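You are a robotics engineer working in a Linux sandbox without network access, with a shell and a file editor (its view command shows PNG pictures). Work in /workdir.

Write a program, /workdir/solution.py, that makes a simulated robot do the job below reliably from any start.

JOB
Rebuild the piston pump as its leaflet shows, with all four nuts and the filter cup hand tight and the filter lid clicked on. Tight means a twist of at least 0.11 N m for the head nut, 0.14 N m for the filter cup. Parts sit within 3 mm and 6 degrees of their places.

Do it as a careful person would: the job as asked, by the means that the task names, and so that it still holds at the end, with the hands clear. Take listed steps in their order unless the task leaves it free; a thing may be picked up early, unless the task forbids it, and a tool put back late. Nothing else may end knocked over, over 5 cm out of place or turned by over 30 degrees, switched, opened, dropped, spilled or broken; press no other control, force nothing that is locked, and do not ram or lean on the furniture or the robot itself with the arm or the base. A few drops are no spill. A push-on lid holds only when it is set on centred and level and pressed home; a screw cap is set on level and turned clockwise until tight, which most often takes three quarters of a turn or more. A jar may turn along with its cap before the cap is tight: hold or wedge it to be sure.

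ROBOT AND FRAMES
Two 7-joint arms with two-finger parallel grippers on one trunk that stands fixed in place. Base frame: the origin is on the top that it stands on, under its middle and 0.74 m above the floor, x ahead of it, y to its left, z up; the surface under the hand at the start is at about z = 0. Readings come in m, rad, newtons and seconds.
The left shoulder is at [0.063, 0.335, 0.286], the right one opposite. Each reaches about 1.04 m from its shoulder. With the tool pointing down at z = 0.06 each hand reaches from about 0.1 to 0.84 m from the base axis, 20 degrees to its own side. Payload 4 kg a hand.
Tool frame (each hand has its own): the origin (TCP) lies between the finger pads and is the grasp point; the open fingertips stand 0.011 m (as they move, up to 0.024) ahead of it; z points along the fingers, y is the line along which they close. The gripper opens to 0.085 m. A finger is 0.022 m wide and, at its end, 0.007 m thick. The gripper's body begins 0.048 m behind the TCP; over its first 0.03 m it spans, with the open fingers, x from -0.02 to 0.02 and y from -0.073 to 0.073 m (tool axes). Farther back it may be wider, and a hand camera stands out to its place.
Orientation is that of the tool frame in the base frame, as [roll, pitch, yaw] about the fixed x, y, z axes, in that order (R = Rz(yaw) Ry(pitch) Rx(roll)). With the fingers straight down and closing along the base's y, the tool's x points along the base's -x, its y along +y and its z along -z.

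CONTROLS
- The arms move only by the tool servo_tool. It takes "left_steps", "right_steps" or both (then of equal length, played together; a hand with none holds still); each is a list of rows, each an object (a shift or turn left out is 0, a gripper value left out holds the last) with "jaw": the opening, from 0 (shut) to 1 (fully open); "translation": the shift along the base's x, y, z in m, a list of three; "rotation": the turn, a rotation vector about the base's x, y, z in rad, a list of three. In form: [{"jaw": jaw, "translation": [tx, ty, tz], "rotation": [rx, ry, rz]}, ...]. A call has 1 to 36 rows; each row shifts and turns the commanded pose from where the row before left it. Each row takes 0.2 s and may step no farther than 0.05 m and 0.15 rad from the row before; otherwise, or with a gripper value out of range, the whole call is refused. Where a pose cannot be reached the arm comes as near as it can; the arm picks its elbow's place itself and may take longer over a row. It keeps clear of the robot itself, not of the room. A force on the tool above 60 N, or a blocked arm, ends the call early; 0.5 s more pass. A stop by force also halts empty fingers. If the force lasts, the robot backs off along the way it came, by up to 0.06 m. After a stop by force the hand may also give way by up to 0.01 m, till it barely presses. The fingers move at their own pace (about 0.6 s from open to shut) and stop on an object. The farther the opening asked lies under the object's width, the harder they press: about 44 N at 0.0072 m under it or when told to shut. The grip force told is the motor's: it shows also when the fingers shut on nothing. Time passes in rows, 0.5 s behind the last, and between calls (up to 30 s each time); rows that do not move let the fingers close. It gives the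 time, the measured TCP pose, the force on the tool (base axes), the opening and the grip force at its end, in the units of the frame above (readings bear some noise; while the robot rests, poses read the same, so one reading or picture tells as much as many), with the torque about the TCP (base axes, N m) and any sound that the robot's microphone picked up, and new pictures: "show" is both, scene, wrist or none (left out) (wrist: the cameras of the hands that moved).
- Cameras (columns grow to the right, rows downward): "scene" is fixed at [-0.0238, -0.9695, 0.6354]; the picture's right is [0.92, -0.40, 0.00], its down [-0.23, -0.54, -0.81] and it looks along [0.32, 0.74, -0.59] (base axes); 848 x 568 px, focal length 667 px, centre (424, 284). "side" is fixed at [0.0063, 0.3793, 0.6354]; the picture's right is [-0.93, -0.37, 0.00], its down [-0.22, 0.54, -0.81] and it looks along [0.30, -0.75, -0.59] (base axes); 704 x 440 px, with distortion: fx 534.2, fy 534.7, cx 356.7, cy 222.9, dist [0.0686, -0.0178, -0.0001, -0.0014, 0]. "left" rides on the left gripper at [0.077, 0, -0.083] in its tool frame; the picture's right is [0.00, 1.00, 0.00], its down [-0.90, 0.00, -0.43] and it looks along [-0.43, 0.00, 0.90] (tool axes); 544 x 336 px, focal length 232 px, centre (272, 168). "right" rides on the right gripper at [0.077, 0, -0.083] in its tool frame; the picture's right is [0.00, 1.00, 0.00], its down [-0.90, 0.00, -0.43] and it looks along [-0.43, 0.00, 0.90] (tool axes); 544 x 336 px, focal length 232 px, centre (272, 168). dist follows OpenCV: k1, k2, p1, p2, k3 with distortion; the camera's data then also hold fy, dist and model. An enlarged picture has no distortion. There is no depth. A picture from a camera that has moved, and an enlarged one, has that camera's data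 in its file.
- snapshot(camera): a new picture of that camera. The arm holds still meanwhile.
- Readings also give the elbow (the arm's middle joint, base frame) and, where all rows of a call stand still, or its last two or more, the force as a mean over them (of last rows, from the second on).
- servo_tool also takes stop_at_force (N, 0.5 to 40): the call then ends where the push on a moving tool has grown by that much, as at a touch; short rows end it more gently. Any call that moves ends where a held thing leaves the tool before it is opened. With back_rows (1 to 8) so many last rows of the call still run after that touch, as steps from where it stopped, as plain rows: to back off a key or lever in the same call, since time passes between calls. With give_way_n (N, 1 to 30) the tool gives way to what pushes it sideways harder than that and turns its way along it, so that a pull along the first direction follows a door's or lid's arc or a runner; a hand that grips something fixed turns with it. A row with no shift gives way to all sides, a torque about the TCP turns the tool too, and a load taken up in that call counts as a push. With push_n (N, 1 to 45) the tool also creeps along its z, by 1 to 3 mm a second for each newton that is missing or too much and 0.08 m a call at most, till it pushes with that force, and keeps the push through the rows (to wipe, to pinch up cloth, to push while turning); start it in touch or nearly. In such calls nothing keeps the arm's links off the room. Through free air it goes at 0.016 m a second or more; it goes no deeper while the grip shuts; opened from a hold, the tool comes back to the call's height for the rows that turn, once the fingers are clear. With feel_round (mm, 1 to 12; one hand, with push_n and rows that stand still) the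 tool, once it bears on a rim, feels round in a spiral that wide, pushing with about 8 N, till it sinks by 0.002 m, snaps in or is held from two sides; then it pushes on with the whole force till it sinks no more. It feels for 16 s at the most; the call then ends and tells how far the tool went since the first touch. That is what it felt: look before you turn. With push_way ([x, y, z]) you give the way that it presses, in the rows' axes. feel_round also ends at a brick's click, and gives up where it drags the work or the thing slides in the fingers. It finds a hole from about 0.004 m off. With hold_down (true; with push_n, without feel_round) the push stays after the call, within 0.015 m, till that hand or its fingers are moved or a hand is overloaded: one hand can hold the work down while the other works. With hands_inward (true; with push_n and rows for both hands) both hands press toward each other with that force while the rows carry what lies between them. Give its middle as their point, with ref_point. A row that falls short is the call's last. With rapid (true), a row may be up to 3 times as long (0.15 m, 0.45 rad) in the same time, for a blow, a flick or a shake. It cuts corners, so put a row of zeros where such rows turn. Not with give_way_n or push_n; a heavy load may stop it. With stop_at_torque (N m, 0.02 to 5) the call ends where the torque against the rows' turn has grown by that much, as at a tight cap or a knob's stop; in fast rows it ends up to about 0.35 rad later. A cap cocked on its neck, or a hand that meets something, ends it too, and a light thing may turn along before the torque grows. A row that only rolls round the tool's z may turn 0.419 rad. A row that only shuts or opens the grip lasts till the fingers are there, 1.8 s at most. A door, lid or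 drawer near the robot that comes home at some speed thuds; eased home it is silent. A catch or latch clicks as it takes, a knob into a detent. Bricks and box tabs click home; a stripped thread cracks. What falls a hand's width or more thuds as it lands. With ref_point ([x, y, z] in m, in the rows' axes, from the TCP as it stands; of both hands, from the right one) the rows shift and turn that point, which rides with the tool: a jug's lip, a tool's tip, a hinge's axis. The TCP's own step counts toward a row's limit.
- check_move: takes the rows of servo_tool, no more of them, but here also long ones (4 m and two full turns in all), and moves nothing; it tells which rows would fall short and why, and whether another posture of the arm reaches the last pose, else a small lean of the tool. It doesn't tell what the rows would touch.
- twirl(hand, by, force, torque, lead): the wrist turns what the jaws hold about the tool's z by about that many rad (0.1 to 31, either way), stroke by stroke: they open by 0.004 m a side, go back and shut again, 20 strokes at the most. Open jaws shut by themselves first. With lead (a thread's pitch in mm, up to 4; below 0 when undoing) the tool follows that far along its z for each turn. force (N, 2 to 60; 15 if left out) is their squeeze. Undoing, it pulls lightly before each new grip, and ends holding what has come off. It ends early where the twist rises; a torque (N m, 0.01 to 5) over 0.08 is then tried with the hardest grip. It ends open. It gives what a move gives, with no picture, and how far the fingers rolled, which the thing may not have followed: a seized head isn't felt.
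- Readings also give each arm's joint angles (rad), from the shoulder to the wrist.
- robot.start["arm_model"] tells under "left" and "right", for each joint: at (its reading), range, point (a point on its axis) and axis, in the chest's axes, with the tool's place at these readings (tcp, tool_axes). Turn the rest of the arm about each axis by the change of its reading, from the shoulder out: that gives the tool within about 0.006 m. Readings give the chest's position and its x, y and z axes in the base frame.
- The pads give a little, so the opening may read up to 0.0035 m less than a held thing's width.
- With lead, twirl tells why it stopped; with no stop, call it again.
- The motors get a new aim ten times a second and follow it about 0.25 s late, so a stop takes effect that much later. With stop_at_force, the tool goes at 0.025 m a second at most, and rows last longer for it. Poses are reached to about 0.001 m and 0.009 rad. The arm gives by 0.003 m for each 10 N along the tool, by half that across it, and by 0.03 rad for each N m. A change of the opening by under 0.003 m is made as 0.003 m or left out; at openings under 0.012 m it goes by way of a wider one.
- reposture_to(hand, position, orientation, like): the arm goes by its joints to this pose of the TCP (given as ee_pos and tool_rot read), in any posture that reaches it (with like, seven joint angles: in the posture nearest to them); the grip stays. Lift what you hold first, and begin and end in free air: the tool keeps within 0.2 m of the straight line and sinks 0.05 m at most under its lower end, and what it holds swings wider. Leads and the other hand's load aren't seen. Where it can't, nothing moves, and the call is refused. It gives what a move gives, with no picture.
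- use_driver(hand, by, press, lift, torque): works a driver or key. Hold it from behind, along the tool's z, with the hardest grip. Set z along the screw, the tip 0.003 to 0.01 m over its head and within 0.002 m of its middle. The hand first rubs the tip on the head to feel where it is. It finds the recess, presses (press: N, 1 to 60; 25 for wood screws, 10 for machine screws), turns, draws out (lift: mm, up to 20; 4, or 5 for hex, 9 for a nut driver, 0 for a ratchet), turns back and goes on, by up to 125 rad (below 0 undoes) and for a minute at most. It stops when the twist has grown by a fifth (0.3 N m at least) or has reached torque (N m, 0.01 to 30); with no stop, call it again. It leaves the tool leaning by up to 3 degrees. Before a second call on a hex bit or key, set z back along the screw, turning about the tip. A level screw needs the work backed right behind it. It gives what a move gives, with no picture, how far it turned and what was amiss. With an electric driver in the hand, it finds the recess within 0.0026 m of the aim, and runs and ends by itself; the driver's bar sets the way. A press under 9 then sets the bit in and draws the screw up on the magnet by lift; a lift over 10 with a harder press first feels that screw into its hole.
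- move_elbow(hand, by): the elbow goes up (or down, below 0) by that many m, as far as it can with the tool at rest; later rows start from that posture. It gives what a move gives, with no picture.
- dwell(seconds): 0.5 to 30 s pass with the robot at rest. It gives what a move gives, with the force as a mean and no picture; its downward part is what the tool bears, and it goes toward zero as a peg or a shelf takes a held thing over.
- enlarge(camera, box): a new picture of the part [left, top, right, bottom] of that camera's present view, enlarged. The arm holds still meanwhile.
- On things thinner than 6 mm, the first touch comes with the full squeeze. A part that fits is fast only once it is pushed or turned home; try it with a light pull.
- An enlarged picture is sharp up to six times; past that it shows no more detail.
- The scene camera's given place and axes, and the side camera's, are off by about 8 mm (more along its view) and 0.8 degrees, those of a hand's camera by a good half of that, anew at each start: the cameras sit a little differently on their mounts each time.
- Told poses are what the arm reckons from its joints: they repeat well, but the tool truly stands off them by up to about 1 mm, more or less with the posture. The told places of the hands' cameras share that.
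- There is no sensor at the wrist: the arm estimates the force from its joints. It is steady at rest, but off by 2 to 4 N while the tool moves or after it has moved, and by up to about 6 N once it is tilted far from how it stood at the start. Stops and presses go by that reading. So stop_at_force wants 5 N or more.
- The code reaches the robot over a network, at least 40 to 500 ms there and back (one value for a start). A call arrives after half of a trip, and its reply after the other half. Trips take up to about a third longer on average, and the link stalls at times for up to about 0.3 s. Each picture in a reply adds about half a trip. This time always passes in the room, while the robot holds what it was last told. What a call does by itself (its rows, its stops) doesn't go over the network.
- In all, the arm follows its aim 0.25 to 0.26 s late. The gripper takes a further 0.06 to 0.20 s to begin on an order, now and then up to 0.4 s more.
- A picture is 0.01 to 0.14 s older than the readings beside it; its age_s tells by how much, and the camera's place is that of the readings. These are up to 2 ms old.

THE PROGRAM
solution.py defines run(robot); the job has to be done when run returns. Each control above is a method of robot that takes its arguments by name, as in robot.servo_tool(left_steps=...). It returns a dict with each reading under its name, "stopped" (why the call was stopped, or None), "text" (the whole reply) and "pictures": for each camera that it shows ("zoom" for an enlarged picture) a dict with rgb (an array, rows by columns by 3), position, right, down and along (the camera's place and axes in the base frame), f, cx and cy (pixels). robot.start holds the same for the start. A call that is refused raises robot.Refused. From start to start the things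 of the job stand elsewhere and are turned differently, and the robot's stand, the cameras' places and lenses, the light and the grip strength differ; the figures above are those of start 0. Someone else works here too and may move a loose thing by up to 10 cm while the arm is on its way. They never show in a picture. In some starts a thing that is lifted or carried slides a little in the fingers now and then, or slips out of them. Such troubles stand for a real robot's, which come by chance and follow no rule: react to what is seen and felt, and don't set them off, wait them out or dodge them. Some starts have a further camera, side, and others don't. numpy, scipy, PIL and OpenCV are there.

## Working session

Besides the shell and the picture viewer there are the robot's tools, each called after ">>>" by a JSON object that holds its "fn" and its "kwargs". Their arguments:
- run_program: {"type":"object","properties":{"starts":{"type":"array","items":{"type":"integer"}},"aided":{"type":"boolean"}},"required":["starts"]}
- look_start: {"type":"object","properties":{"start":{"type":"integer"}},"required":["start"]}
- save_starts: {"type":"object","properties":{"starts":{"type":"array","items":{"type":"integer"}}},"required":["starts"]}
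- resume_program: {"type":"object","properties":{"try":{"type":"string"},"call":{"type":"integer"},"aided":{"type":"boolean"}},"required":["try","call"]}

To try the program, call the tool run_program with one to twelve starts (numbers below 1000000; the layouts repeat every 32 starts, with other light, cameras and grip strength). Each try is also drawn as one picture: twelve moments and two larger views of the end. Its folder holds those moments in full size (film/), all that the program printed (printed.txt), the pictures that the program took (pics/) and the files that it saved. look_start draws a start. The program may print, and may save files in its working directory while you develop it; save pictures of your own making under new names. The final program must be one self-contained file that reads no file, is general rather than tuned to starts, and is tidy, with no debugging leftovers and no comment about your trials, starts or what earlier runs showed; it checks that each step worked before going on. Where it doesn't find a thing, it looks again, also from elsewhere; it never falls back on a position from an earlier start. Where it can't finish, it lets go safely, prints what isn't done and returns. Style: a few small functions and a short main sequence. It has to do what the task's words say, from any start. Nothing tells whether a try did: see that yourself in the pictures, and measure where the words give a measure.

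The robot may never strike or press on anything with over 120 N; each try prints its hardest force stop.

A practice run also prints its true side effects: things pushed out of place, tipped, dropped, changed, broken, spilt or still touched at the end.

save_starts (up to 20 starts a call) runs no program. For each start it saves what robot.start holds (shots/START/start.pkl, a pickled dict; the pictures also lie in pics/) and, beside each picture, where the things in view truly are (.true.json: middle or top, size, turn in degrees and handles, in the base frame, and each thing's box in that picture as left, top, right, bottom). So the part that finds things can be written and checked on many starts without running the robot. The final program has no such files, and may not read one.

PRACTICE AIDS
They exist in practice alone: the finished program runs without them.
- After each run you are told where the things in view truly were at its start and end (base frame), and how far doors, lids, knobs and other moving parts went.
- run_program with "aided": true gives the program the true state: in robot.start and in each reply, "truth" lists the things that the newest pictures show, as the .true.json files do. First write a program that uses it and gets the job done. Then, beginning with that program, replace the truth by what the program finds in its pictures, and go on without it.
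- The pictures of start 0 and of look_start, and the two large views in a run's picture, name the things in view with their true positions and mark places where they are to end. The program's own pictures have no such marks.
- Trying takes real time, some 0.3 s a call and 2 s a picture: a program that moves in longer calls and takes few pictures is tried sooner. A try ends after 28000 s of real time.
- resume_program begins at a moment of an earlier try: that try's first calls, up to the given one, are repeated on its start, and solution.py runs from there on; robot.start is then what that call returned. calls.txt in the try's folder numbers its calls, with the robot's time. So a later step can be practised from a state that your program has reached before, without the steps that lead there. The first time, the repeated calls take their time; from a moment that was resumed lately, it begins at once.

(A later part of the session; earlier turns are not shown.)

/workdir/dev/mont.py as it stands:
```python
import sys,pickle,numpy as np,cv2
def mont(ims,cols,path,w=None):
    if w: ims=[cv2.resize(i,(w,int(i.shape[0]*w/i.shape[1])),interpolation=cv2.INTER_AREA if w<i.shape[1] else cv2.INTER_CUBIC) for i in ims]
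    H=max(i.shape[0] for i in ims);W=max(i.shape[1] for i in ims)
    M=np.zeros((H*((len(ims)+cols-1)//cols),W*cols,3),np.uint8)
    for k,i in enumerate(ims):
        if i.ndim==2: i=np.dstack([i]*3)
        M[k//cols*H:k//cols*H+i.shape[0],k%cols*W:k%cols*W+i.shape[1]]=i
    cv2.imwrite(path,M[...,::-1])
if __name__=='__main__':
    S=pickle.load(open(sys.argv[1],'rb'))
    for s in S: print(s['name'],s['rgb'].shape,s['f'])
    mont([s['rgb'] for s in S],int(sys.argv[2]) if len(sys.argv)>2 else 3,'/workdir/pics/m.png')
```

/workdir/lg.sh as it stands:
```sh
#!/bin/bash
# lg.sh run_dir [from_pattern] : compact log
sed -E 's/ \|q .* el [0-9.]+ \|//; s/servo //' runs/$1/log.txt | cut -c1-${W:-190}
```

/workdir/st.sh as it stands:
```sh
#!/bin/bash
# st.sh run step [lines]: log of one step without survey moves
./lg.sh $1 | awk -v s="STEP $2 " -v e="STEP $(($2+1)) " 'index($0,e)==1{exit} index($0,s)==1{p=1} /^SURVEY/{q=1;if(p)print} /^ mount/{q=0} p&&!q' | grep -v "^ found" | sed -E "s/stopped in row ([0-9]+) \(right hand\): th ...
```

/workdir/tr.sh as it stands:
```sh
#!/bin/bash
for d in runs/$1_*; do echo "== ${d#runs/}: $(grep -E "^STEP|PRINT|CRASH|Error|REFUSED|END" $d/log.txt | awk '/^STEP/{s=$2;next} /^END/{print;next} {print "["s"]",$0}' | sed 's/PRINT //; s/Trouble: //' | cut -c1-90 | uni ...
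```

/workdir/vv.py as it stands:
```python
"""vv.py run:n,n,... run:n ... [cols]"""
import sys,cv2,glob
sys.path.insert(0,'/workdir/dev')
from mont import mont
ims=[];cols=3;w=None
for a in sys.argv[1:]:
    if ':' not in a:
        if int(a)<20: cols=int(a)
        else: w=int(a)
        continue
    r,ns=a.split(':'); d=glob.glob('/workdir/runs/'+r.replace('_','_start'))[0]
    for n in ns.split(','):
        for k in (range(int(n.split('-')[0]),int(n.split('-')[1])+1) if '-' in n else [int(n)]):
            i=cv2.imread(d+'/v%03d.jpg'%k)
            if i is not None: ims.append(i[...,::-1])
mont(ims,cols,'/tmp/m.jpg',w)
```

>>> {"fn": "run_program", "kwargs": {"starts": [128,129,130,131,133,134,135,136,142,149,155,157]}}

```text
start 128: the program ran to its end; ended at 1160 s after 639 calls; force stops 0; side effects: none; picture: runs/041_start128/film.png
truly, at the start (base frame, m): finned cylinder middle [0.248, -0.178, 0.022], turned 32.0 degrees; piston middle [0.143, -0.059, 0.033], turned -31.0 degrees; valve plate middle [0.384, -0.165, 0.016], turned -79.0 degrees; disc valve middle [0.443, -0.265, 0.008], turned 175.0 degrees; disc valve middle [0.487, -0.322, 0.008], turned 81.0 degrees; cylinder head middle [0.284, -0.035, 0.018], turned -168.0 degrees; pleated filter middle [0.439, -0.505, 0.013], turned 38.0 degrees; head nut middle [0.178, -0.248, 0.008], turned -178.0 degrees; head nut middle [0.493, -0.364, 0.008], turned 130.0 degrees; head nut middle [0.337, -0.593, 0.019], turned 52.0 degrees; head nut middle [0.335, -0.403, 0.008], turned -46.0 degrees; filter cup middle [0.193, -0.359, 0.015], turned -153.0 degrees; filter lid middle [0.142, -0.544, 0.009], turned 13.0 degrees; pump leaflet middle [0.614, -0.305, 0.133], turned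 -90.0 degrees; pegged nut block middle [0.325, -0.523, 0.009], turned -92.0 degrees; pump crankcase middle [0.338, -0.305, 0.067], turned -90.0 degrees
truly, at the end (base frame, m): finned cylinder middle [0.331, -0.305, 0.072], turned -90.0 degrees; piston middle [0.332, -0.306, 0.057], turned -100.0 degrees; valve plate middle [0.331, -0.305, 0.098], turned -90.0 degrees; disc valve middle [0.332, -0.294, 0.106], turned -138.0 degrees; disc valve middle [0.331, -0.317, 0.106], turned 20.0 degrees; cylinder head middle [0.331, -0.305, 0.119], turned 90.0 degrees; pleated filter middle [0.33, -0.306, 0.152], turned 41.0 degrees; head nut middle [0.349, -0.275, 0.13], turned -157.0 degrees; head nut middle [0.311, -0.275, 0.13], turned 30.0 degrees; head nut middle [0.311, -0.335, 0.13], turned 142.0 degrees; head nut middle [0.349, -0.335, 0.13], turned -91.0 degrees; filter cup middle [0.331, -0.305, 0.143], turned -40.0 degrees; filter lid middle [0.331, -0.305, 0.162], turned 178.0 degrees; pump crankcase middle [0.338, -0.305, 0.067], turned -90.0 degrees; short plate rest middle [0.384, -0.165, 0.006], turned -79.0 degrees; pump leaflet middle [0.614, -0.305, 0.133], turned -90.0 degrees

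start 129: the program ran to its end; ended at 1031 s after 556 calls; force stops 0; side effects: none; picture: runs/041_start129/film.png
truly, at the start (base frame, m): finned cylinder middle [0.19, -0.115, 0.022], turned 114.0 degrees; piston middle [0.445, 0.123, 0.033], turned 93.0 degrees; valve plate middle [0.383, -0.072, 0.016], turned -107.0 degrees; disc valve middle [0.451, -0.16, 0.008], turned -179.0 degrees; disc valve middle [0.312, -0.027, 0.008], turned 80.0 degrees; cylinder head middle [0.191, 0.012, 0.018], turned 46.0 degrees; pleated filter middle [0.374, -0.325, 0.013], turned -94.0 degrees; head nut middle [0.151, -0.412, 0.008], turned 87.0 degrees; head nut middle [0.254, -0.425, 0.019], turned -19.0 degrees; head nut middle [0.212, -0.352, 0.008], turned -151.0 degrees; head nut middle [0.183, -0.222, 0.008], turned -26.0 degrees; filter cup middle [0.457, -0.22, 0.015], turned 67.0 degrees; filter lid middle [0.45, -0.333, 0.009], turned -164.0 degrees; pump leaflet middle [0.614, -0.205, 0.133], turned -90.0 degrees; short plate rest middle [0.383, -0.072, 0.006], turned -107.0 degrees; piston block middle [0.395, 0.057, 0.016], turned -90.0 degrees
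truly, at the end (base frame, m): finned cylinder middle [0.331, -0.204, 0.072], turned 90.0 degrees; piston middle [0.33, -0.204, 0.057], turned 65.0 degrees; valve plate middle [0.331, -0.204, 0.098], turned -90.0 degrees; disc valve middle [0.331, -0.193, 0.106], turned -155.0 degrees; disc valve middle [0.331, -0.216, 0.106], turned 56.0 degrees; cylinder head middle [0.331, -0.204, 0.119], turned 90.0 degrees; pleated filter middle [0.331, -0.204, 0.152], turned -138.0 degrees; head nut middle [0.349, -0.235, 0.13], turned 103.0 degrees; head nut middle [0.311, -0.175, 0.13], turned 101.0 degrees; head nut middle [0.349, -0.175, 0.13], turned 156.0 degrees; head nut middle [0.311, -0.235, 0.13], turned -27.0 degrees; filter cup middle [0.331, -0.204, 0.143], turned 150.0 degrees; filter lid middle [0.331, -0.204, 0.162], turned -165.0 degrees; pump crankcase middle [0.338, -0.205, 0.067], turned -90.0 degrees; short plate rest middle [0.384, -0.072, 0.006], turned -107.0 degrees; pump leaflet middle [0.614, -0.205, 0.133], turned -90.0 degrees

start 130: the program ran to its end; ended at 1343 s after 736 calls; force stops 0; side effects: none; picture: runs/041_start130/film.png
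truly, at the start (base frame, m): finned cylinder middle [0.27, 0.055, 0.022], turned 100.0 degrees; piston middle [0.539, 0.168, 0.033], turned 155.0 degrees; valve plate middle [0.371, 0.036, 0.016], turned -99.0 degrees; disc valve middle [0.297, -0.433, 0.008], turned 161.0 degrees; disc valve middle [0.142, 0.034, 0.008], turned 153.0 degrees; cylinder head middle [0.458, -0.004, 0.018], turned 101.0 degrees; pleated filter middle [0.378, -0.28, 0.013], turned 164.0 degrees; head nut middle [0.253, -0.089, 0.008], turned 118.0 degrees; head nut middle [0.151, -0.409, 0.008], turned -177.0 degrees; head nut middle [0.195, -0.142, 0.008], turned -84.0 degrees; head nut middle [0.49, -0.173, 0.008], turned 118.0 degrees; filter cup middle [0.459, -0.251, 0.015], turned -117.0 degrees; filter lid middle [0.374, -0.41, 0.009], turned 5.0 degrees; pump leaflet middle [0.617, -0.088, 0.133], turned -90.0 degrees; pump crankcase middle [0.338, -0.105, 0.067], turned -90.0 degrees; short plate rest middle [0.371, 0.036, 0.006], turned -99.0 degrees
truly, at the end (base frame, m): finned cylinder middle [0.33, -0.105, 0.072], turned 91.0 degrees; piston middle [0.33, -0.105, 0.057], turned 150.0 degrees; valve plate middle [0.33, -0.105, 0.098], turned -90.0 degrees; disc valve middle [0.331, -0.116, 0.106], turned -137.0 degrees; disc valve middle [0.33, -0.094, 0.106], turned 124.0 degrees; cylinder head middle [0.331, -0.105, 0.119], turned 90.0 degrees; pleated filter middle [0.33, -0.105, 0.152], turned 119.0 degrees; head nut middle [0.349, -0.135, 0.13], turned 35.0 degrees; head nut middle [0.349, -0.075, 0.13], turned 152.0 degrees; head nut middle [0.311, -0.075, 0.13], turned -83.0 degrees; head nut middle [0.311, -0.135, 0.13], turned 27.0 degrees; filter cup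 middle [0.331, -0.105, 0.143], turned -91.0 degrees; filter lid middle [0.331, -0.105, 0.162], turned 54.0 degrees; pump crankcase middle [0.338, -0.105, 0.067], turned -90.0 degrees; short plate rest middle [0.371, 0.036, 0.006], turned -99.0 degrees; pump leaflet middle [0.617, -0.088, 0.133], turned -90.0 degrees

start 131: the program ran to its end; ended at 1145 s after 582 calls; force stops 0; side effects: none; picture: runs/041_start131/film.png
truly, at the start (base frame, m): finned cylinder middle [0.407, -0.084, 0.022], turned -95.0 degrees; piston middle [0.42, 0.081, 0.033], turned 78.0 degrees; valve plate middle [0.259, 0.085, 0.016], turned -119.0 degrees; disc valve middle [0.144, 0.015, 0.008], turned -29.0 degrees; disc valve middle [0.145, -0.383, 0.008], turned 124.0 degrees; cylinder head middle [0.072, 0.134, 0.018], turned 162.0 degrees; pleated filter middle [0.363, -0.199, 0.013], turned -179.0 degrees; head nut middle [0.429, -0.153, 0.008], turned 166.0 degrees; head nut middle [0.373, -0.383, 0.008], turned -25.0 degrees; head nut middle [0.406, -0.278, 0.008], turned -166.0 degrees; head nut middle [0.424, -0.351, 0.008], turned 28.0 degrees; filter cup middle [0.416, 0.007, 0.015], turned -169.0 degrees; filter lid middle [0.289, -0.371, 0.009], turned 179.0 degrees; pump leaflet middle [0.564, -0.055, 0.133], turned -90.0 degrees; light switch rocker middle [0.686, -0.25, 0.453], turned to 7.0 degrees (shut -7.0, open 7.0); pump crankcase middle [0.288, -0.055, 0.067], turned -90.0 degrees
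truly, at the end (base frame, m): finned cylinder middle [0.28, -0.055, 0.072], turned -90.0 degrees; piston middle [0.28, -0.055, 0.057], turned 75.0 degrees; valve plate middle [0.28, -0.055, 0.098], turned -90.0 degrees; disc valve middle [0.28, -0.066, 0.106], turned -49.0 degrees; disc valve middle [0.28, -0.044, 0.106], turned 121.0 degrees; cylinder head middle [0.28, -0.055, 0.119], turned 89.0 degrees; pleated filter middle [0.28, -0.054, 0.152], turned -73.0 degrees; head nut middle [0.261, -0.085, 0.13], turned -172.0 degrees; head nut middle [0.299, -0.025, 0.13], turned 72.0 degrees; head nut middle [0.299, -0.085, 0.13], turned -164.0 degrees; head nut middle [0.261, -0.025, 0.13], turned 135.0 degrees; filter cup middle [0.28, -0.055, 0.143], turned -74.0 degrees; filter lid middle [0.28, -0.055, 0.162], turned -93.0 degrees; pump crankcase middle [0.288, -0.055, 0.067], turned -90.0 degrees; short plate rest middle [0.259, 0.085, 0.006], turned -119.0 degrees; pump leaflet middle [0.564, -0.055, 0.133], turned -90.0 degrees
truly, parts that move: light switch rocker turns from -7 (shut) to 7 (open) degrees: 7 at the start, 7 to 7 on the way, 7 at the end

start 133: the program ran to its end; ended at 1399 s after 742 calls; force stops 0; side effects: none; picture: runs/041_start133/film.png
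truly, at the start (base frame, m): finned cylinder middle [0.45, -0.346, 0.022], turned 68.0 degrees; piston middle [0.227, -0.152, 0.033], turned -34.0 degrees; valve plate middle [0.372, -0.033, 0.016], turned -90.0 degrees; disc valve middle [0.367, -0.314, 0.008], turned -128.0 degrees; disc valve middle [0.222, -0.087, 0.008], turned -47.0 degrees; cylinder head middle [0.159, 0.0, 0.018], turned -50.0 degrees; pleated filter middle [0.491, -0.487, 0.013], turned 132.0 degrees; head nut middle [0.339, -0.445, 0.008], turned 41.0 degrees; head nut middle [0.314, -0.538, 0.008], turned -159.0 degrees; head nut middle [0.307, -0.076, 0.008], turned 128.0 degrees; head nut middle [0.247, -0.265, 0.008], turned 139.0 degrees; filter cup middle [0.155, -0.148, 0.015], turned -13.0 degrees; filter lid middle [0.395, -0.502, 0.009], turned -90.0 degrees; light switch rocker middle [0.736, -0.4, 0.453], turned to 7.0 degrees (shut -7.0, open 7.0); pump leaflet middle [0.614, -0.205, 0.133], turned -90.0 degrees; piston block middle [0.395, 0.057, 0.016], turned -90.0 degrees
truly, at the end (base frame, m): finned cylinder middle [0.33, -0.205, 0.072], turned 90.0 degrees; piston middle [0.33, -0.205, 0.057], turned -53.0 degrees; valve plate middle [0.33, -0.205, 0.098], turned -90.0 degrees; disc valve middle [0.33, -0.193, 0.106], turned -110.0 degrees; disc valve middle [0.33, -0.216, 0.106], turned -92.0 degrees; cylinder head middle [0.33, -0.205, 0.119], turned -90.0 degrees; pleated filter middle [0.33, -0.205, 0.152], turned 131.0 degrees; head nut middle [0.349, -0.175, 0.13], turned 98.0 degrees; head nut middle [0.349, -0.235, 0.13], turned -137.0 degrees; head nut middle [0.311, -0.175, 0.13], turned 104.0 degrees; head nut middle [0.311, -0.235, 0.13], turned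 -142.0 degrees; filter cup middle [0.33, -0.205, 0.143], turned -4.0 degrees; filter lid middle [0.33, -0.205, 0.162], turned -44.0 degrees; pump crankcase middle [0.338, -0.205, 0.067], turned -90.0 degrees; short plate rest middle [0.372, -0.033, 0.006], turned -90.0 degrees; pump leaflet middle [0.614, -0.205, 0.133], turned -90.0 degrees
truly, parts that move: light switch rocker turns from -7 (shut) to 7 (open) degrees: 7 at the start, 7 to 7 on the way, 7 at the end

start 134: the program ran to its end; ended at 1118 s after 554 calls; force stops 0; side effects: none; picture: runs/041_start134/film.png
truly, at the start (base frame, m): finned cylinder middle [0.119, -0.116, 0.022], turned 149.0 degrees; piston middle [0.504, 0.059, 0.033], turned -40.0 degrees; valve plate middle [0.419, -0.07, 0.016], turned -103.0 degrees; disc valve middle [0.25, -0.151, 0.008], turned 65.0 degrees; disc valve middle [0.457, -0.164, 0.008], turned -52.0 degrees; cylinder head middle [0.19, 0.076, 0.018], turned -12.0 degrees; pleated filter middle [0.146, -0.463, 0.013], turned 128.0 degrees; head nut middle [0.182, -0.407, 0.008], turned 29.0 degrees; head nut middle [0.487, -0.357, 0.008], turned 172.0 degrees; head nut middle [0.482, -0.294, 0.008], turned 23.0 degrees; head nut middle [0.421, -0.298, 0.008], turned 116.0 degrees; filter cup middle [0.115, -0.229, 0.015], turned 174.0 degrees; filter lid middle [0.365, -0.489, 0.009], turned -118.0 degrees; pump leaflet middle [0.614, -0.205, 0.133], turned -90.0 degrees; short plate rest middle [0.419, -0.07, 0.006], turned -103.0 degrees; piston block middle [0.395, 0.057, 0.016], turned -90.0 degrees
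truly, at the end (base frame, m): finned cylinder middle [0.33, -0.205, 0.072], turned 90.0 degrees; piston middle [0.33, -0.204, 0.057], turned -57.0 degrees; valve plate middle [0.331, -0.205, 0.098], turned -90.0 degrees; disc valve middle [0.331, -0.216, 0.106], turned -14.0 degrees; disc valve middle [0.331, -0.193, 0.106], turned -16.0 degrees; cylinder head middle [0.331, -0.205, 0.119], turned -90.0 degrees; pleated filter middle [0.332, -0.205, 0.152], turned -53.0 degrees; head nut middle [0.311, -0.235, 0.13], turned 85.0 degrees; head nut middle [0.349, -0.235, 0.13], turned 93.0 degrees; head nut middle [0.349, -0.175, 0.13], turned 28.0 degrees; head nut middle [0.311, -0.175, 0.13], turned 153.0 degrees; filter cup middle [0.331, -0.205, 0.143], turned 165.0 degrees; filter lid middle [0.331, -0.205, 0.162], turned -56.0 degrees; pump crankcase middle [0.338, -0.205, 0.067], turned -90.0 degrees; short plate rest middle [0.419, -0.07, 0.006], turned -103.0 degrees; pump leaflet middle [0.614, -0.205, 0.133], turned -90.0 degrees
truly, parts that move: light switch rocker turns from -7 (shut) to 7 (open) degrees: 7 at the start, 7 to 7 on the way, 7 at the end

start 135: the program ran to its end; ended at 1049 s after 592 calls; force stops 0; side effects: none; picture: runs/041_start135/film.png
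truly, at the start (base frame, m): finned cylinder middle [0.152, -0.125, 0.022], turned 157.0 degrees; piston middle [0.32, 0.144, 0.033], turned -167.0 degrees; valve plate middle [0.417, 0.044, 0.016], turned -106.0 degrees; disc valve middle [0.219, -0.408, 0.008], turned 53.0 degrees; disc valve middle [0.31, 0.024, 0.008], turned -37.0 degrees; cylinder head middle [0.232, 0.116, 0.018], turned 17.0 degrees; pleated filter middle [0.604, -0.399, 0.013], turned 17.0 degrees; head nut middle [0.167, -0.261, 0.008], turned 51.0 degrees; head nut middle [0.352, -0.303, 0.008], turned 162.0 degrees; head nut middle [0.439, -0.044, 0.008], turned -151.0 degrees; head nut middle [0.454, -0.125, 0.008], turned -48.0 degrees; filter cup middle [0.156, 0.004, 0.015], turned -110.0 degrees; filter lid middle [0.423, -0.322, 0.009], turned 128.0 degrees; pump leaflet middle [0.608, -0.105, 0.133], turned -93.0 degrees; pump crankcase middle [0.338, -0.105, 0.067], turned -90.0 degrees; short plate rest middle [0.417, 0.044, 0.006], turned -106.0 degrees
truly, at the end (base frame, m): finned cylinder middle [0.33, -0.105, 0.072], turned -90.0 degrees; piston middle [0.33, -0.105, 0.057], turned 178.0 degrees; valve plate middle [0.33, -0.104, 0.098], turned -90.0 degrees; disc valve middle [0.33, -0.093, 0.106], turned -175.0 degrees; disc valve middle [0.33, -0.115, 0.106], turned -49.0 degrees; cylinder head middle [0.33, -0.104, 0.119], turned -90.0 degrees; pleated filter middle [0.331, -0.105, 0.152], turned 155.0 degrees; head nut middle [0.311, -0.075, 0.13], turned -30.0 degrees; head nut middle [0.349, -0.075, 0.13], turned -157.0 degrees; head nut middle [0.349, -0.135, 0.13], turned -151.0 degrees; head nut middle [0.311, -0.135, 0.13], turned -39.0 degrees; filter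 cup middle [0.33, -0.104, 0.143], turned -85.0 degrees; filter lid middle [0.33, -0.104, 0.162], turned 174.0 degrees; pump crankcase middle [0.338, -0.105, 0.067], turned -90.0 degrees; short plate rest middle [0.417, 0.044, 0.006], turned -106.0 degrees; pump leaflet middle [0.608, -0.105, 0.133], turned -93.0 degrees

start 136: the program ran to its end; ended at 1172 s after 631 calls; force stops 0; side effects: none; picture: runs/041_start136/film.png
truly, at the start (base frame, m): finned cylinder middle [0.085, -0.128, 0.022], turned 171.0 degrees; piston middle [0.155, 0.006, 0.033], turned 84.0 degrees; valve plate middle [0.409, 0.037, 0.016], turned -107.0 degrees; disc valve middle [0.378, -0.077, 0.008], turned -19.0 degrees; disc valve middle [0.445, -0.224, 0.008], turned -123.0 degrees; cylinder head middle [0.205, 0.143, 0.018], turned 143.0 degrees; pleated filter middle [0.419, -0.129, 0.013], turned 100.0 degrees; head nut middle [0.177, -0.147, 0.008], turned -118.0 degrees; head nut middle [0.388, -0.275, 0.008], turned 122.0 degrees; head nut middle [0.137, -0.248, 0.008], turned -164.0 degrees; head nut middle [0.225, -0.38, 0.008], turned -71.0 degrees; filter cup middle [0.352, -0.203, 0.015], turned 87.0 degrees; filter lid middle [0.324, -0.327, 0.009], turned -26.0 degrees; pump leaflet middle [0.568, -0.067, 0.133], turned -90.0 degrees; light switch rocker middle [0.686, -0.25, 0.453], turned to 7.0 degrees (shut -7.0, open 7.0); short plate rest middle [0.409, 0.037, 0.006], turned -107.0 degrees
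truly, at the end (base frame, m): finned cylinder middle [0.28, -0.055, 0.072], turned -90.0 degrees; piston middle [0.28, -0.055, 0.057], turned 57.0 degrees; valve plate middle [0.28, -0.054, 0.098], turned -90.0 degrees; disc valve middle [0.28, -0.043, 0.106], turned -101.0 degrees; disc valve middle [0.28, -0.066, 0.106], turned 156.0 degrees; cylinder head middle [0.28, -0.054, 0.119], turned 90.0 degrees; pleated filter middle [0.28, -0.054, 0.152], turned 147.0 degrees; head nut middle [0.299, -0.085, 0.13], turned -160.0 degrees; head nut middle [0.261, -0.085, 0.13], turned -167.0 degrees; head nut middle [0.261, -0.025, 0.13], turned 83.0 degrees; head nut middle [0.299, -0.025, 0.13], turned 75.0 degrees; filter cup middle [0.28, -0.054, 0.143], turned -162.0 degrees; filter lid middle [0.28, -0.054, 0.162], turned 34.0 degrees; pump crankcase middle [0.288, -0.055, 0.067], turned -90.0 degrees; short plate rest middle [0.409, 0.037, 0.006], turned -107.0 degrees; pump leaflet middle [0.568, -0.067, 0.133], turned -90.0 degrees
truly, parts that move: light switch rocker turns from -7 (shut) to 7 (open) degrees: 7 at the start, 7 to 7 on the way, 7 at the end

start 142: the program ran to its end; ended at 2005 s after 896 calls; force stops 0; side effects: none; picture: runs/041_start142/film.png
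truly, at the start (base frame, m): finned cylinder middle [0.145, 0.028, 0.022], turned 28.0 degrees; piston middle [0.225, 0.226, 0.033], turned -104.0 degrees; valve plate middle [0.338, 0.083, 0.016], turned -113.0 degrees; disc valve middle [0.33, -0.15, 0.008], turned -63.0 degrees; disc valve middle [0.186, -0.131, 0.008], turned 113.0 degrees; cylinder head middle [0.248, 0.132, 0.018], turned 94.0 degrees; pleated filter middle [0.424, -0.21, 0.013], turned -94.0 degrees; head nut middle [0.44, -0.267, 0.008], turned -109.0 degrees; head nut middle [0.395, -0.305, 0.008], turned -97.0 degrees; head nut middle [0.279, -0.292, 0.007], turned 88.0 degrees; head nut middle [0.408, -0.095, 0.008], turned -8.0 degrees; filter cup middle [-0.013, -0.243, 0.015], turned -105.0 degrees; filter lid middle [0.327, -0.321, 0.009], turned -54.0 degrees; pump leaflet middle [0.554, 0.048, 0.133], turned -92.0 degrees; light switch rocker middle [0.686, -0.25, 0.453], turned to 7.0 degrees (shut -7.0, open 7.0); pump crankcase middle [0.288, -0.055, 0.067], turned -90.0 degrees
truly, at the end (base frame, m): finned cylinder middle [0.281, -0.055, 0.072], turned 90.0 degrees; piston middle [0.28, -0.055, 0.057], turned 12.0 degrees; valve plate middle [0.281, -0.055, 0.098], turned -90.0 degrees; disc valve middle [0.281, -0.044, 0.106], turned -103.0 degrees; disc valve middle [0.28, -0.067, 0.106], turned 117.0 degrees; cylinder head middle [0.28, -0.055, 0.119], turned 90.0 degrees; pleated filter middle [0.424, -0.21, 0.013], turned -94.0 degrees; head nut middle [0.261, -0.086, 0.13], turned -170.0 degrees; head nut middle [0.299, -0.085, 0.13], turned -104.0 degrees; head nut middle [0.299, -0.025, 0.13], turned 70.0 degrees; head nut middle [0.261, -0.026, 0.13], turned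 -102.0 degrees; filter cup middle [0.291, -0.055, 0.149], turned 104.0 degrees; filter lid middle [0.327, -0.321, 0.009], turned -54.0 degrees; light switch rocker middle [0.686, -0.25, 0.453], turned to 7.0 degrees (shut -7.0, open 7.0); pump leaflet middle [0.552, 0.086, 0.133], turned -90.0 degrees; clutch drum middle [0.28, 0.7, 0.026], turned -90.0 degrees
truly, parts that move: light switch rocker turns from -7 (shut) to 7 (open) degrees: 7 at the start, 7 to 7 on the way, 7 at the end

start 149: the program ran to its end; ended at 1144 s after 635 calls; force stops 0; side effects: none; picture: runs/041_start149/film.png
truly, at the start (base frame, m): finned cylinder middle [0.191, 0.008, 0.022], turned -86.0 degrees; piston middle [0.49, 0.181, 0.033], turned -1.0 degrees; valve plate middle [0.431, 0.041, 0.016], turned -119.0 degrees; disc valve middle [0.404, -0.434, 0.008], turned 158.0 degrees; disc valve middle [0.46, -0.212, 0.008], turned 49.0 degrees; cylinder head middle [0.27, 0.096, 0.018], turned 96.0 degrees; pleated filter middle [0.216, -0.109, 0.013], turned 79.0 degrees; head nut middle [0.453, -0.426, 0.008], turned 60.0 degrees; head nut middle [0.326, -0.24, 0.008], turned -90.0 degrees; head nut middle [0.486, -0.437, 0.008], turned -91.0 degrees; head nut middle [0.486, -0.145, 0.008], turned -64.0 degrees; filter cup middle [0.386, -0.261, 0.015], turned -97.0 degrees; filter lid middle [0.015, -0.222, 0.009], turned -18.0 degrees; pump leaflet middle [0.614, -0.105, 0.133], turned -90.0 degrees; short plate rest middle [0.431, 0.041, 0.006], turned -119.0 degrees; pump crankcase middle [0.338, -0.105, 0.067], turned -90.0 degrees
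truly, at the end (base frame, m): finned cylinder middle [0.331, -0.104, 0.072], turned -90.0 degrees; piston middle [0.331, -0.104, 0.057], turned -11.0 degrees; valve plate middle [0.331, -0.105, 0.098], turned -90.0 degrees; disc valve middle [0.331, -0.116, 0.106], turned -143.0 degrees; disc valve middle [0.331, -0.093, 0.106], turned 73.0 degrees; cylinder head middle [0.331, -0.105, 0.119], turned 90.0 degrees; pleated filter middle [0.331, -0.104, 0.152], turned 106.0 degrees; head nut middle [0.311, -0.135, 0.13], turned 151.0 degrees; head nut middle [0.311, -0.075, 0.13], turned -21.0 degrees; head nut middle [0.349, -0.075, 0.13], turned -24.0 degrees; head nut middle [0.349, -0.135, 0.13], turned -140.0 degrees; filter cup middle [0.331, -0.105, 0.143], turned -14.0 degrees; filter lid middle [0.331, -0.105, 0.162], turned -169.0 degrees; pump crankcase middle [0.338, -0.105, 0.067], turned -90.0 degrees; short plate rest middle [0.431, 0.041, 0.006], turned -119.0 degrees; pump leaflet middle [0.614, -0.105, 0.133], turned -90.0 degrees
truly, parts that move: light switch rocker turns from -7 (shut) to 7 (open) degrees: 7 at the start, 7 to 7 on the way, 7 at the end

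start 155: the program ran to its end; ended at 1272 s after 712 calls; force stops 0; side effects: none; picture: runs/041_start155/film.png
truly, at the start (base frame, m): finned cylinder middle [0.142, 0.092, 0.022], turned 157.0 degrees; piston middle [0.192, 0.24, 0.033], turned 72.0 degrees; valve plate middle [0.373, 0.083, 0.016], turned -75.0 degrees; disc valve middle [0.136, 0.0, 0.008], turned 160.0 degrees; disc valve middle [0.141, -0.059, 0.008], turned -47.0 degrees; cylinder head middle [0.267, 0.092, 0.018], turned 125.0 degrees; pleated filter middle [0.405, -0.32, 0.013], turned -87.0 degrees; head nut middle [0.026, -0.189, 0.008], turned -49.0 degrees; head nut middle [0.182, -0.008, 0.008], turned -78.0 degrees; head nut middle [0.39, 0.008, 0.008], turned -143.0 degrees; head nut middle [0.243, -0.388, 0.008], turned -55.0 degrees; filter cup middle [0.4, -0.183, 0.015], turned 117.0 degrees; filter lid middle [0.481, -0.364, 0.009], turned 179.0 degrees; pump leaflet middle [0.561, -0.076, 0.133], turned -89.0 degrees; short plate rest middle [0.373, 0.083, 0.006], turned -75.0 degrees; light switch rocker middle [0.686, -0.25, 0.453], turned to 7.0 degrees (shut -7.0, open 7.0)
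truly, at the end (base frame, m): finned cylinder middle [0.28, -0.055, 0.072], turned 90.0 degrees; piston middle [0.28, -0.056, 0.057], turned 43.0 degrees; valve plate middle [0.281, -0.054, 0.098], turned -90.0 degrees; disc valve middle [0.281, -0.042, 0.106], turned 85.0 degrees; disc valve middle [0.281, -0.065, 0.106], turned -77.0 degrees; cylinder head middle [0.281, -0.054, 0.119], turned 90.0 degrees; pleated filter middle [0.28, -0.054, 0.152], turned 45.0 degrees; head nut middle [0.299, -0.025, 0.13], turned 177.0 degrees; head nut middle [0.299, -0.085, 0.13], turned -86.0 degrees; head nut middle [0.261, -0.025, 0.13], turned -146.0 degrees; head nut middle [0.261, -0.085, 0.13], turned 26.0 degrees; filter cup middle [0.281, -0.054, 0.143], turned -177.0 degrees; filter lid middle [0.281, -0.054, 0.162], turned -121.0 degrees; pump crankcase middle [0.288, -0.055, 0.067], turned -90.0 degrees; short plate rest middle [0.373, 0.083, 0.006], turned -75.0 degrees; pump leaflet middle [0.561, -0.076, 0.133], turned -89.0 degrees
truly, parts that move: light switch rocker turns from -7 (shut) to 7 (open) degrees: 7 at the start, 7 to 7 on the way, 7 at the end

start 157: the program ran to its end; ended at 1056 s after 591 calls; force stops 0; side effects: none; picture: runs/041_start157/film.png
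truly, at the start (base frame, m): finned cylinder middle [0.225, 0.175, 0.022], turned 87.0 degrees; piston middle [0.161, 0.032, 0.033], turned 94.0 degrees; valve plate middle [0.378, 0.098, 0.016], turned -94.0 degrees; disc valve middle [0.194, -0.306, 0.019], turned -178.0 degrees; disc valve middle [0.267, 0.103, 0.008], turned 46.0 degrees; cylinder head middle [0.108, -0.07, 0.018], turned -78.0 degrees; pleated filter middle [0.408, -0.049, 0.013], turned 125.0 degrees; head nut middle [0.231, -0.152, 0.008], turned 151.0 degrees; head nut middle [0.203, -0.274, 0.019], turned -73.0 degrees; head nut middle [0.193, -0.357, 0.008], turned 138.0 degrees; head nut middle [0.417, -0.157, 0.008], turned 125.0 degrees; filter cup middle [0.381, -0.238, 0.015], turned -68.0 degrees; filter lid middle [0.342, -0.339, 0.009], turned -148.0 degrees; pump leaflet middle [0.564, -0.055, 0.133], turned -90.0 degrees; light switch rocker middle [0.686, -0.25, 0.453], turned to 7.0 degrees (shut -7.0, open 7.0); pump crankcase middle [0.288, -0.055, 0.067], turned -90.0 degrees
truly, at the end (base frame, m): finned cylinder middle [0.281, -0.054, 0.072], turned 90.0 degrees; piston middle [0.281, -0.054, 0.057], turned 79.0 degrees; valve plate middle [0.281, -0.054, 0.098], turned -90.0 degrees; disc valve middle [0.281, -0.043, 0.106], turned -128.0 degrees; disc valve middle [0.281, -0.065, 0.106], turned 28.0 degrees; cylinder head middle [0.281, -0.054, 0.119], turned -90.0 degrees; pleated filter middle [0.281, -0.055, 0.152], turned -143.0 degrees; head nut middle [0.299, -0.025, 0.13], turned 114.0 degrees; head nut middle [0.261, -0.085, 0.13], turned -35.0 degrees; head nut middle [0.299, -0.085, 0.13], turned -150.0 degrees; head nut middle [0.261, -0.025, 0.13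], turned 153.0 degrees; filter cup middle [0.281, -0.054, 0.143], turned 15.0 degrees; filter lid middle [0.281, -0.054, 0.162], turned -100.0 degrees; pump crankcase middle [0.288, -0.055, 0.067], turned -90.0 degrees; short plate rest middle [0.378, 0.098, 0.006], turned -95.0 degrees; pump leaflet middle [0.564, -0.055, 0.133], turned -90.0 degrees
truly, parts that move: light switch rocker turns from -7 (shut) to 7 (open) degrees: 7 at the start, 7 to 7 on the way, 7 at the end
```

```bash
cd /workdir; cp -r src src_041; ./tr.sh 041; W=210 ./st.sh 041_start142 10 110
```

```text
== 041_start128: [0] the finned cylinder is not where it was seen. END real 1717 
== 041_start129: END real 1511 
== 041_start130: [1] the piston left the fingers. 2 [9] the head nut was not recognised in the fingers. [10] the filter cup is not where it was seen. END real 1808 
== 041_start131: END real 1619 
== 041_start133: [0] the finned cylinder is not where it was seen. 2 [6] the head nut does not go into its place. END real 1938 
== 041_start134: END real 1608 
== 041_start135: END real 1513 
== 041_start136: [9] the head nut is not where it was seen. END real 1632 
== 041_start142: [1] the piston is not where it was seen. [10] the filter cup is not seen on the pump. [10] no filter cup was found. [10] the hand's way was blocked. 4 [10] the filter cup is not where it was seen. [10] Stopped: the filter cup could not be fitted. Not done: filter cup, pleated filter, fi END real 2365 
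== 041_start149: [2] the valve plate caught on its way down. END real 1636 
== 041_start155: [4] the disc valve caught on its way down. [4] the disc valve does not go into its place. END real 1805 
== 041_start157: END real 1598 
STEP 10 filter cup call 631 real 1810
 #633 1331.0 36 [ 26.6 -172.3 293.7] F [1.2, -1.1, 1.0] Mz -0.08 w 61.6 0.0
 #634 1332.2 2 [ -8.1 -236.8 293.5] F [0.0, -0.8, 0.7] Mz -0.11 w 61.6 0.0
 #635 1341.0 5 sf14 [ -8. -237.5 95.5] F [0.6, -0.5, 0.0] Mz -0.14 w 61.6 0.0
 fit hover filter cup [ -12.39 -245.03 0. ] yaw 1.8 tilt [0. 0.] moved [-0.2 0.14 0. ] score 0.92 SIDE 0 ['0.92', '0.17', '0.77']
 fit 119 recognise [ -12.39 -245.03 0.05] yaw 1.9 tilt [0. 0.] score 0.92 
 #638 1345.0 2 sf12 [ -8.1 -236.7 60. ] F [1.4, -1.8, 0.1] Mz -0.34 w 61.6 0.1
 #639 1347.0 6 sf8 [ -8.2 -237. 34.7] F [0.0, 0.0, 0.9] Mz 0.01 w 61.6 0.0
 #640 1348.6 2 [ -8.1 -236.8 35.2] F [-0.1, -1.0, 1.8] Mz -0.08 w 49.1 44.4
 #642 1350.4 3 [ -8. -236.5 74.6] F [0.4, -2.5, -0.1] Mz -0.34 w 49.1 45.2
 #644 1356.3 22 [ 279.1 -115.8 204.7] F [0.1, -2.0, -0.6] Mz -0.11 w 49.1 44.8
 #645 1357.8 1 sf14 [ 278.6 -114.7 188.2] F [0.3, -1.4, -0.5] Mz -0.07 w 49.1 45.0
 fit 120 measure_load [ 278.61 -107.49 153.22] yaw -89.4 tilt [ 0.19 -0.08] score 0.86 off [-0.05 -0.17 0.03]
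 fit 121 measure_pump [278.44 -55.74 0. ] yaw -89.7 tilt [0. 0.] score 0.68 
 #648 1360.3 2 [278.5 -62.3 189.1] F [-0.5, -2.1, -1.7] Mz -0.17 w 49.1 45.0
 #649 1361.7 1 sf10 [278.7 -63.4 175.9] F [-0.1, -2.0, -1.0] Mz -0.05 w 49.1 44.8
 fit 122 measure_load [278.69 -56.25 140.8 ] yaw -89.7 tilt [-0.04 0.21] score 0.80 off [-0.05 -0.16 0.02]
 #651 1365.0 9 sf7 [278.8 -62.8 168.6] F [-2.4, -3.0, -2.7] Mz -0.17 w 49.1 44.6 STOP9 force
 fit 123 measure_load [279.08 -56. 133.1 ] yaw -89.7 tilt [-0.19 0.16] score 0.81 off [-0.06 -0.18 0.01]
 #653 1367.0 2 [279.4 -62.5 168.9] F [-0.7, -2.1, -1.7] Mz -0.21 w 58.1 0.0
 #655 1371.1 14 [278.4 -56.3 212.1] F [1.2, 0.0, 0.8] Mz -0.06 w 58.1 0.2
 fit 124 measure_pump [279.2 -56.84 0. ] yaw -89.7 tilt [0. 0.] score 0.67 
 fit 125 seen_on_pump [279.88 -56.53 137. ] yaw -89.0 tilt [0. 0.] score 0.13 
 #658 1374.5 8 [278.6 -56.5 213. ] F [-0.6, -0.7, 1.5] Mz -0.07 w 58.1 0.0
 fit 126 measure_pump [278.98 -56.61 0. ] yaw -89.7 tilt [0. 0.] score 0.60 
 fit 127 seen_on_pump [279.55 -56.84 130.54] yaw -88.2 tilt [0. 0.] score 0.18 
 #661 1377.7 7 [279.4 -56.9 213.1] F [0.9, -0.5, 1.4] Mz -0.03 w 58.1 0.1
 fit 128 measure_pump [279.14 -56.65 0. ] yaw -89.7 tilt [0. 0.] score 0.59 
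 fit 129 seen_on_pump [278.57 -56.66 134.54] yaw -89.4 tilt [0. 0.] score 0.18 
PRINT Trouble: the filter cup is not seen on the pump.
SURVEY
 mount [ 1.13 3.4 -2.4 ] [13.19 -6.54 5.99] pump [279.39 -57.02 -0. ] yaw -89.8 tilt [0. 0.]
PRINT Trouble: no filter cup was found.
SURVEY
 mount [ 1.13 3.4 -2.4 ] [13.19 -6.54 5.99] pump [279.46 -57.04 -0. ] yaw -89.8 tilt [0. 0.]
 #732 1565.6 15 [ 591.9 -169.1 334.7] F [-0.6, 0.9, 4.8] Mz -0.02 w 62.0 0.0 stops so far: 1 stopped in row 15 (right hand): the arm was blocked (hand on something outside); the commanded pose is now the mea
PRINT Trouble: the hand's way was blocked.
SURVEY
 mount [ 1.13 3.4 -2.4 ] [13.19 -6.54 5.99] pump [280.11 -57.14 -0. ] yaw -89.9 tilt [0. 0.]
 #773 1670.3 9 [366.2 -57.6 166. ] F [0.4, 0.4, 0.9] Mz -0.13 w 62.0 0.0 stops so far: 1
 #774 1673.2 2 sf14 [365.7 -58.5 111.9] F [0.4, -1.8, 1.3] Mz 0.05 w 62.0 0.0 stops so far: 1
 fit hover filter cup [339.45 -56.82 36.5 ] yaw 90.9 tilt [57.29 0.87] moved [-11.43 1.24 -0.4 ] score 0.13 SIDE 1 ['0.10', '0.13', '0.10']
 fit 130 recognise [340.46 -57.15 37.81] yaw 91.4 tilt [57.28 1.44] score 0.16 
 fit 131 tumbled filter cup [355.23 -56.91 32.22] tilt 1.97 foot 3.4 score 0.26
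PRINT Trouble: the filter cup is not where it was seen.
SURVEY
 mount [ 1.13 3.4 -2.4 ] [13.19 -6.54 5.99] pump [279.7 -56.98 -0. ] yaw -89.7 tilt [0. 0.]
 #810 1767.5 9 [364.9 -57.9 167.2] F [-0.3, -1.6, 0.3] Mz -0.03 w 62.0 0.1 stops so far: 1
 #811 1770.5 2 sf14 [365.1 -58.1 112.6] F [-0.3, -0.7, 1.3] Mz -0.04 w 62.0 0.1 stops so far: 1
 fit hover filter cup [339.01 -56.18 36.5 ] yaw 90.3 tilt [57.3 0.28] moved [-11.55 1.74 -1.09] score 0.13 SIDE 1 ['0.09', '0.13', '0.09']
 fit 132 recognise [340.1 -56.22 37.94] yaw 90.5 tilt [57.29 0.51] score 0.14 
 fit 133 tumbled filter cup [354.69 -56.87 31.4 ] tilt 1.96 foot 2.6 score 0.25
PRINT Trouble: the filter cup is not where it was seen.
SURVEY
 mount [ 1.13 3.4 -2.4 ] [13.19 -6.54 5.99] pump [279.41 -57.17 -0. ] yaw -89.8 tilt [0. 0.]
 #852 1876.5 19 [347.8 339.2 166.7] F [0.1, 0.3, 1.3] Mz -0.24 w 62.0 0.0 stops so far: 1
 #853 1880.5 2 sf14 [346.6 340.5 106.8] F [-0.6, -1.7, 0.9] Mz -0.22 w 62.0 0.0 stops so far: 1
 fit hover filter cup [354.07 369.96 25. ] yaw -23.9 tilt [-23.22 -52.38] moved [-1.98 11.86 -7.38] score 0.15 SIDE 1 ['0.10', '0.15', '0.08']
 fit 134 recognise [354.14 370.16 25.53] yaw -23.4 tilt [-22.73 -52.6 ] score 0.16 
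 fit 135 tumbled filter cup [351.59 352.12 9.07] tilt 3.09 foot -7.1 score 0.09
PRINT Trouble: the filter cup is not where it was seen.
SURVEY
 mount [ 1.13 3.4 -2.4 ] [13.19 -6.54 5.99] pump [279.75 -57.3 -0. ] yaw -89.9 tilt [0. 0.]
 #889 1980.4 27 [ 612.8 -167.7 166. ] F [-0.6, -3.0, -0.3] Mz -0.38 w 62.0 0.0 stops so far: 1
 #890 1984.4 2 sf14 [ 613.3 -168.2 85.8] F [-0.1, -2.7, -1.3] Mz -0.2 w 62.0 0.1 stops so far: 1
 fit hover filter cup [ 604.43 -147.46 36.5 ] yaw 90.4 tilt [57.29 0.38] moved [ 4.31 6.31 13.72] score 0.26 SIDE 1 ['0.05', '0.26', '0.05']
 fit 136 recognise [ 604.45 -147.4 36.33] yaw 90.3 tilt [57.29 0.35] score 0.27 
 fit 137 tumbled filter cup [ 613.76 -155.34 29.5 ] tilt 1.83 foot 1.5 score 0.66
 #893 1995.5 35 [ 614.1 -158.2 174.4] F [-0.5, -1.3, 1.3] Mz -0.35 w 62.0 0.0 stops so far: 1
 #894 1999.2 2 sf14 [ 613.6 -158.1 103.1] F [-0.3, -0.9, 1.0] Mz -0.14 w 62.0 0.1 stops so far: 1
 fit hover filter cup [ 607.28 -146.3 25. ] yaw 89.7 tilt [57.3 -0.28] moved [ 8.52 8.97 -4.5 ] score 0.10 SIDE 1 ['0.06', '0.10', '0.05']
 fit 138 recognise [ 607.58 -145.01 23.74] yaw 89.9 tilt [57.3 -0.14] score 0.13 
 fit 139 tumbled filter cup [ 612.04 -167.87 36.17] tilt 0.90 foot 7.3 score 0.41
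PRINT Trouble: the filter cup is not where it was seen.
PRINT Stopped: the filter cup could not be fitted. Not done: filter cup, pleated filter, filter lid.
 #896 2004.8 5 [ 614.4 -158.3 320.4] F [0.1, -0.1, -0.4] Mz 0.02 w 62.0 0.1 stops so far: 1
END real 2365
```

```bash
cd /workdir; python vv.py 041_142:122-129 4 400
```

```text
(no output)
```

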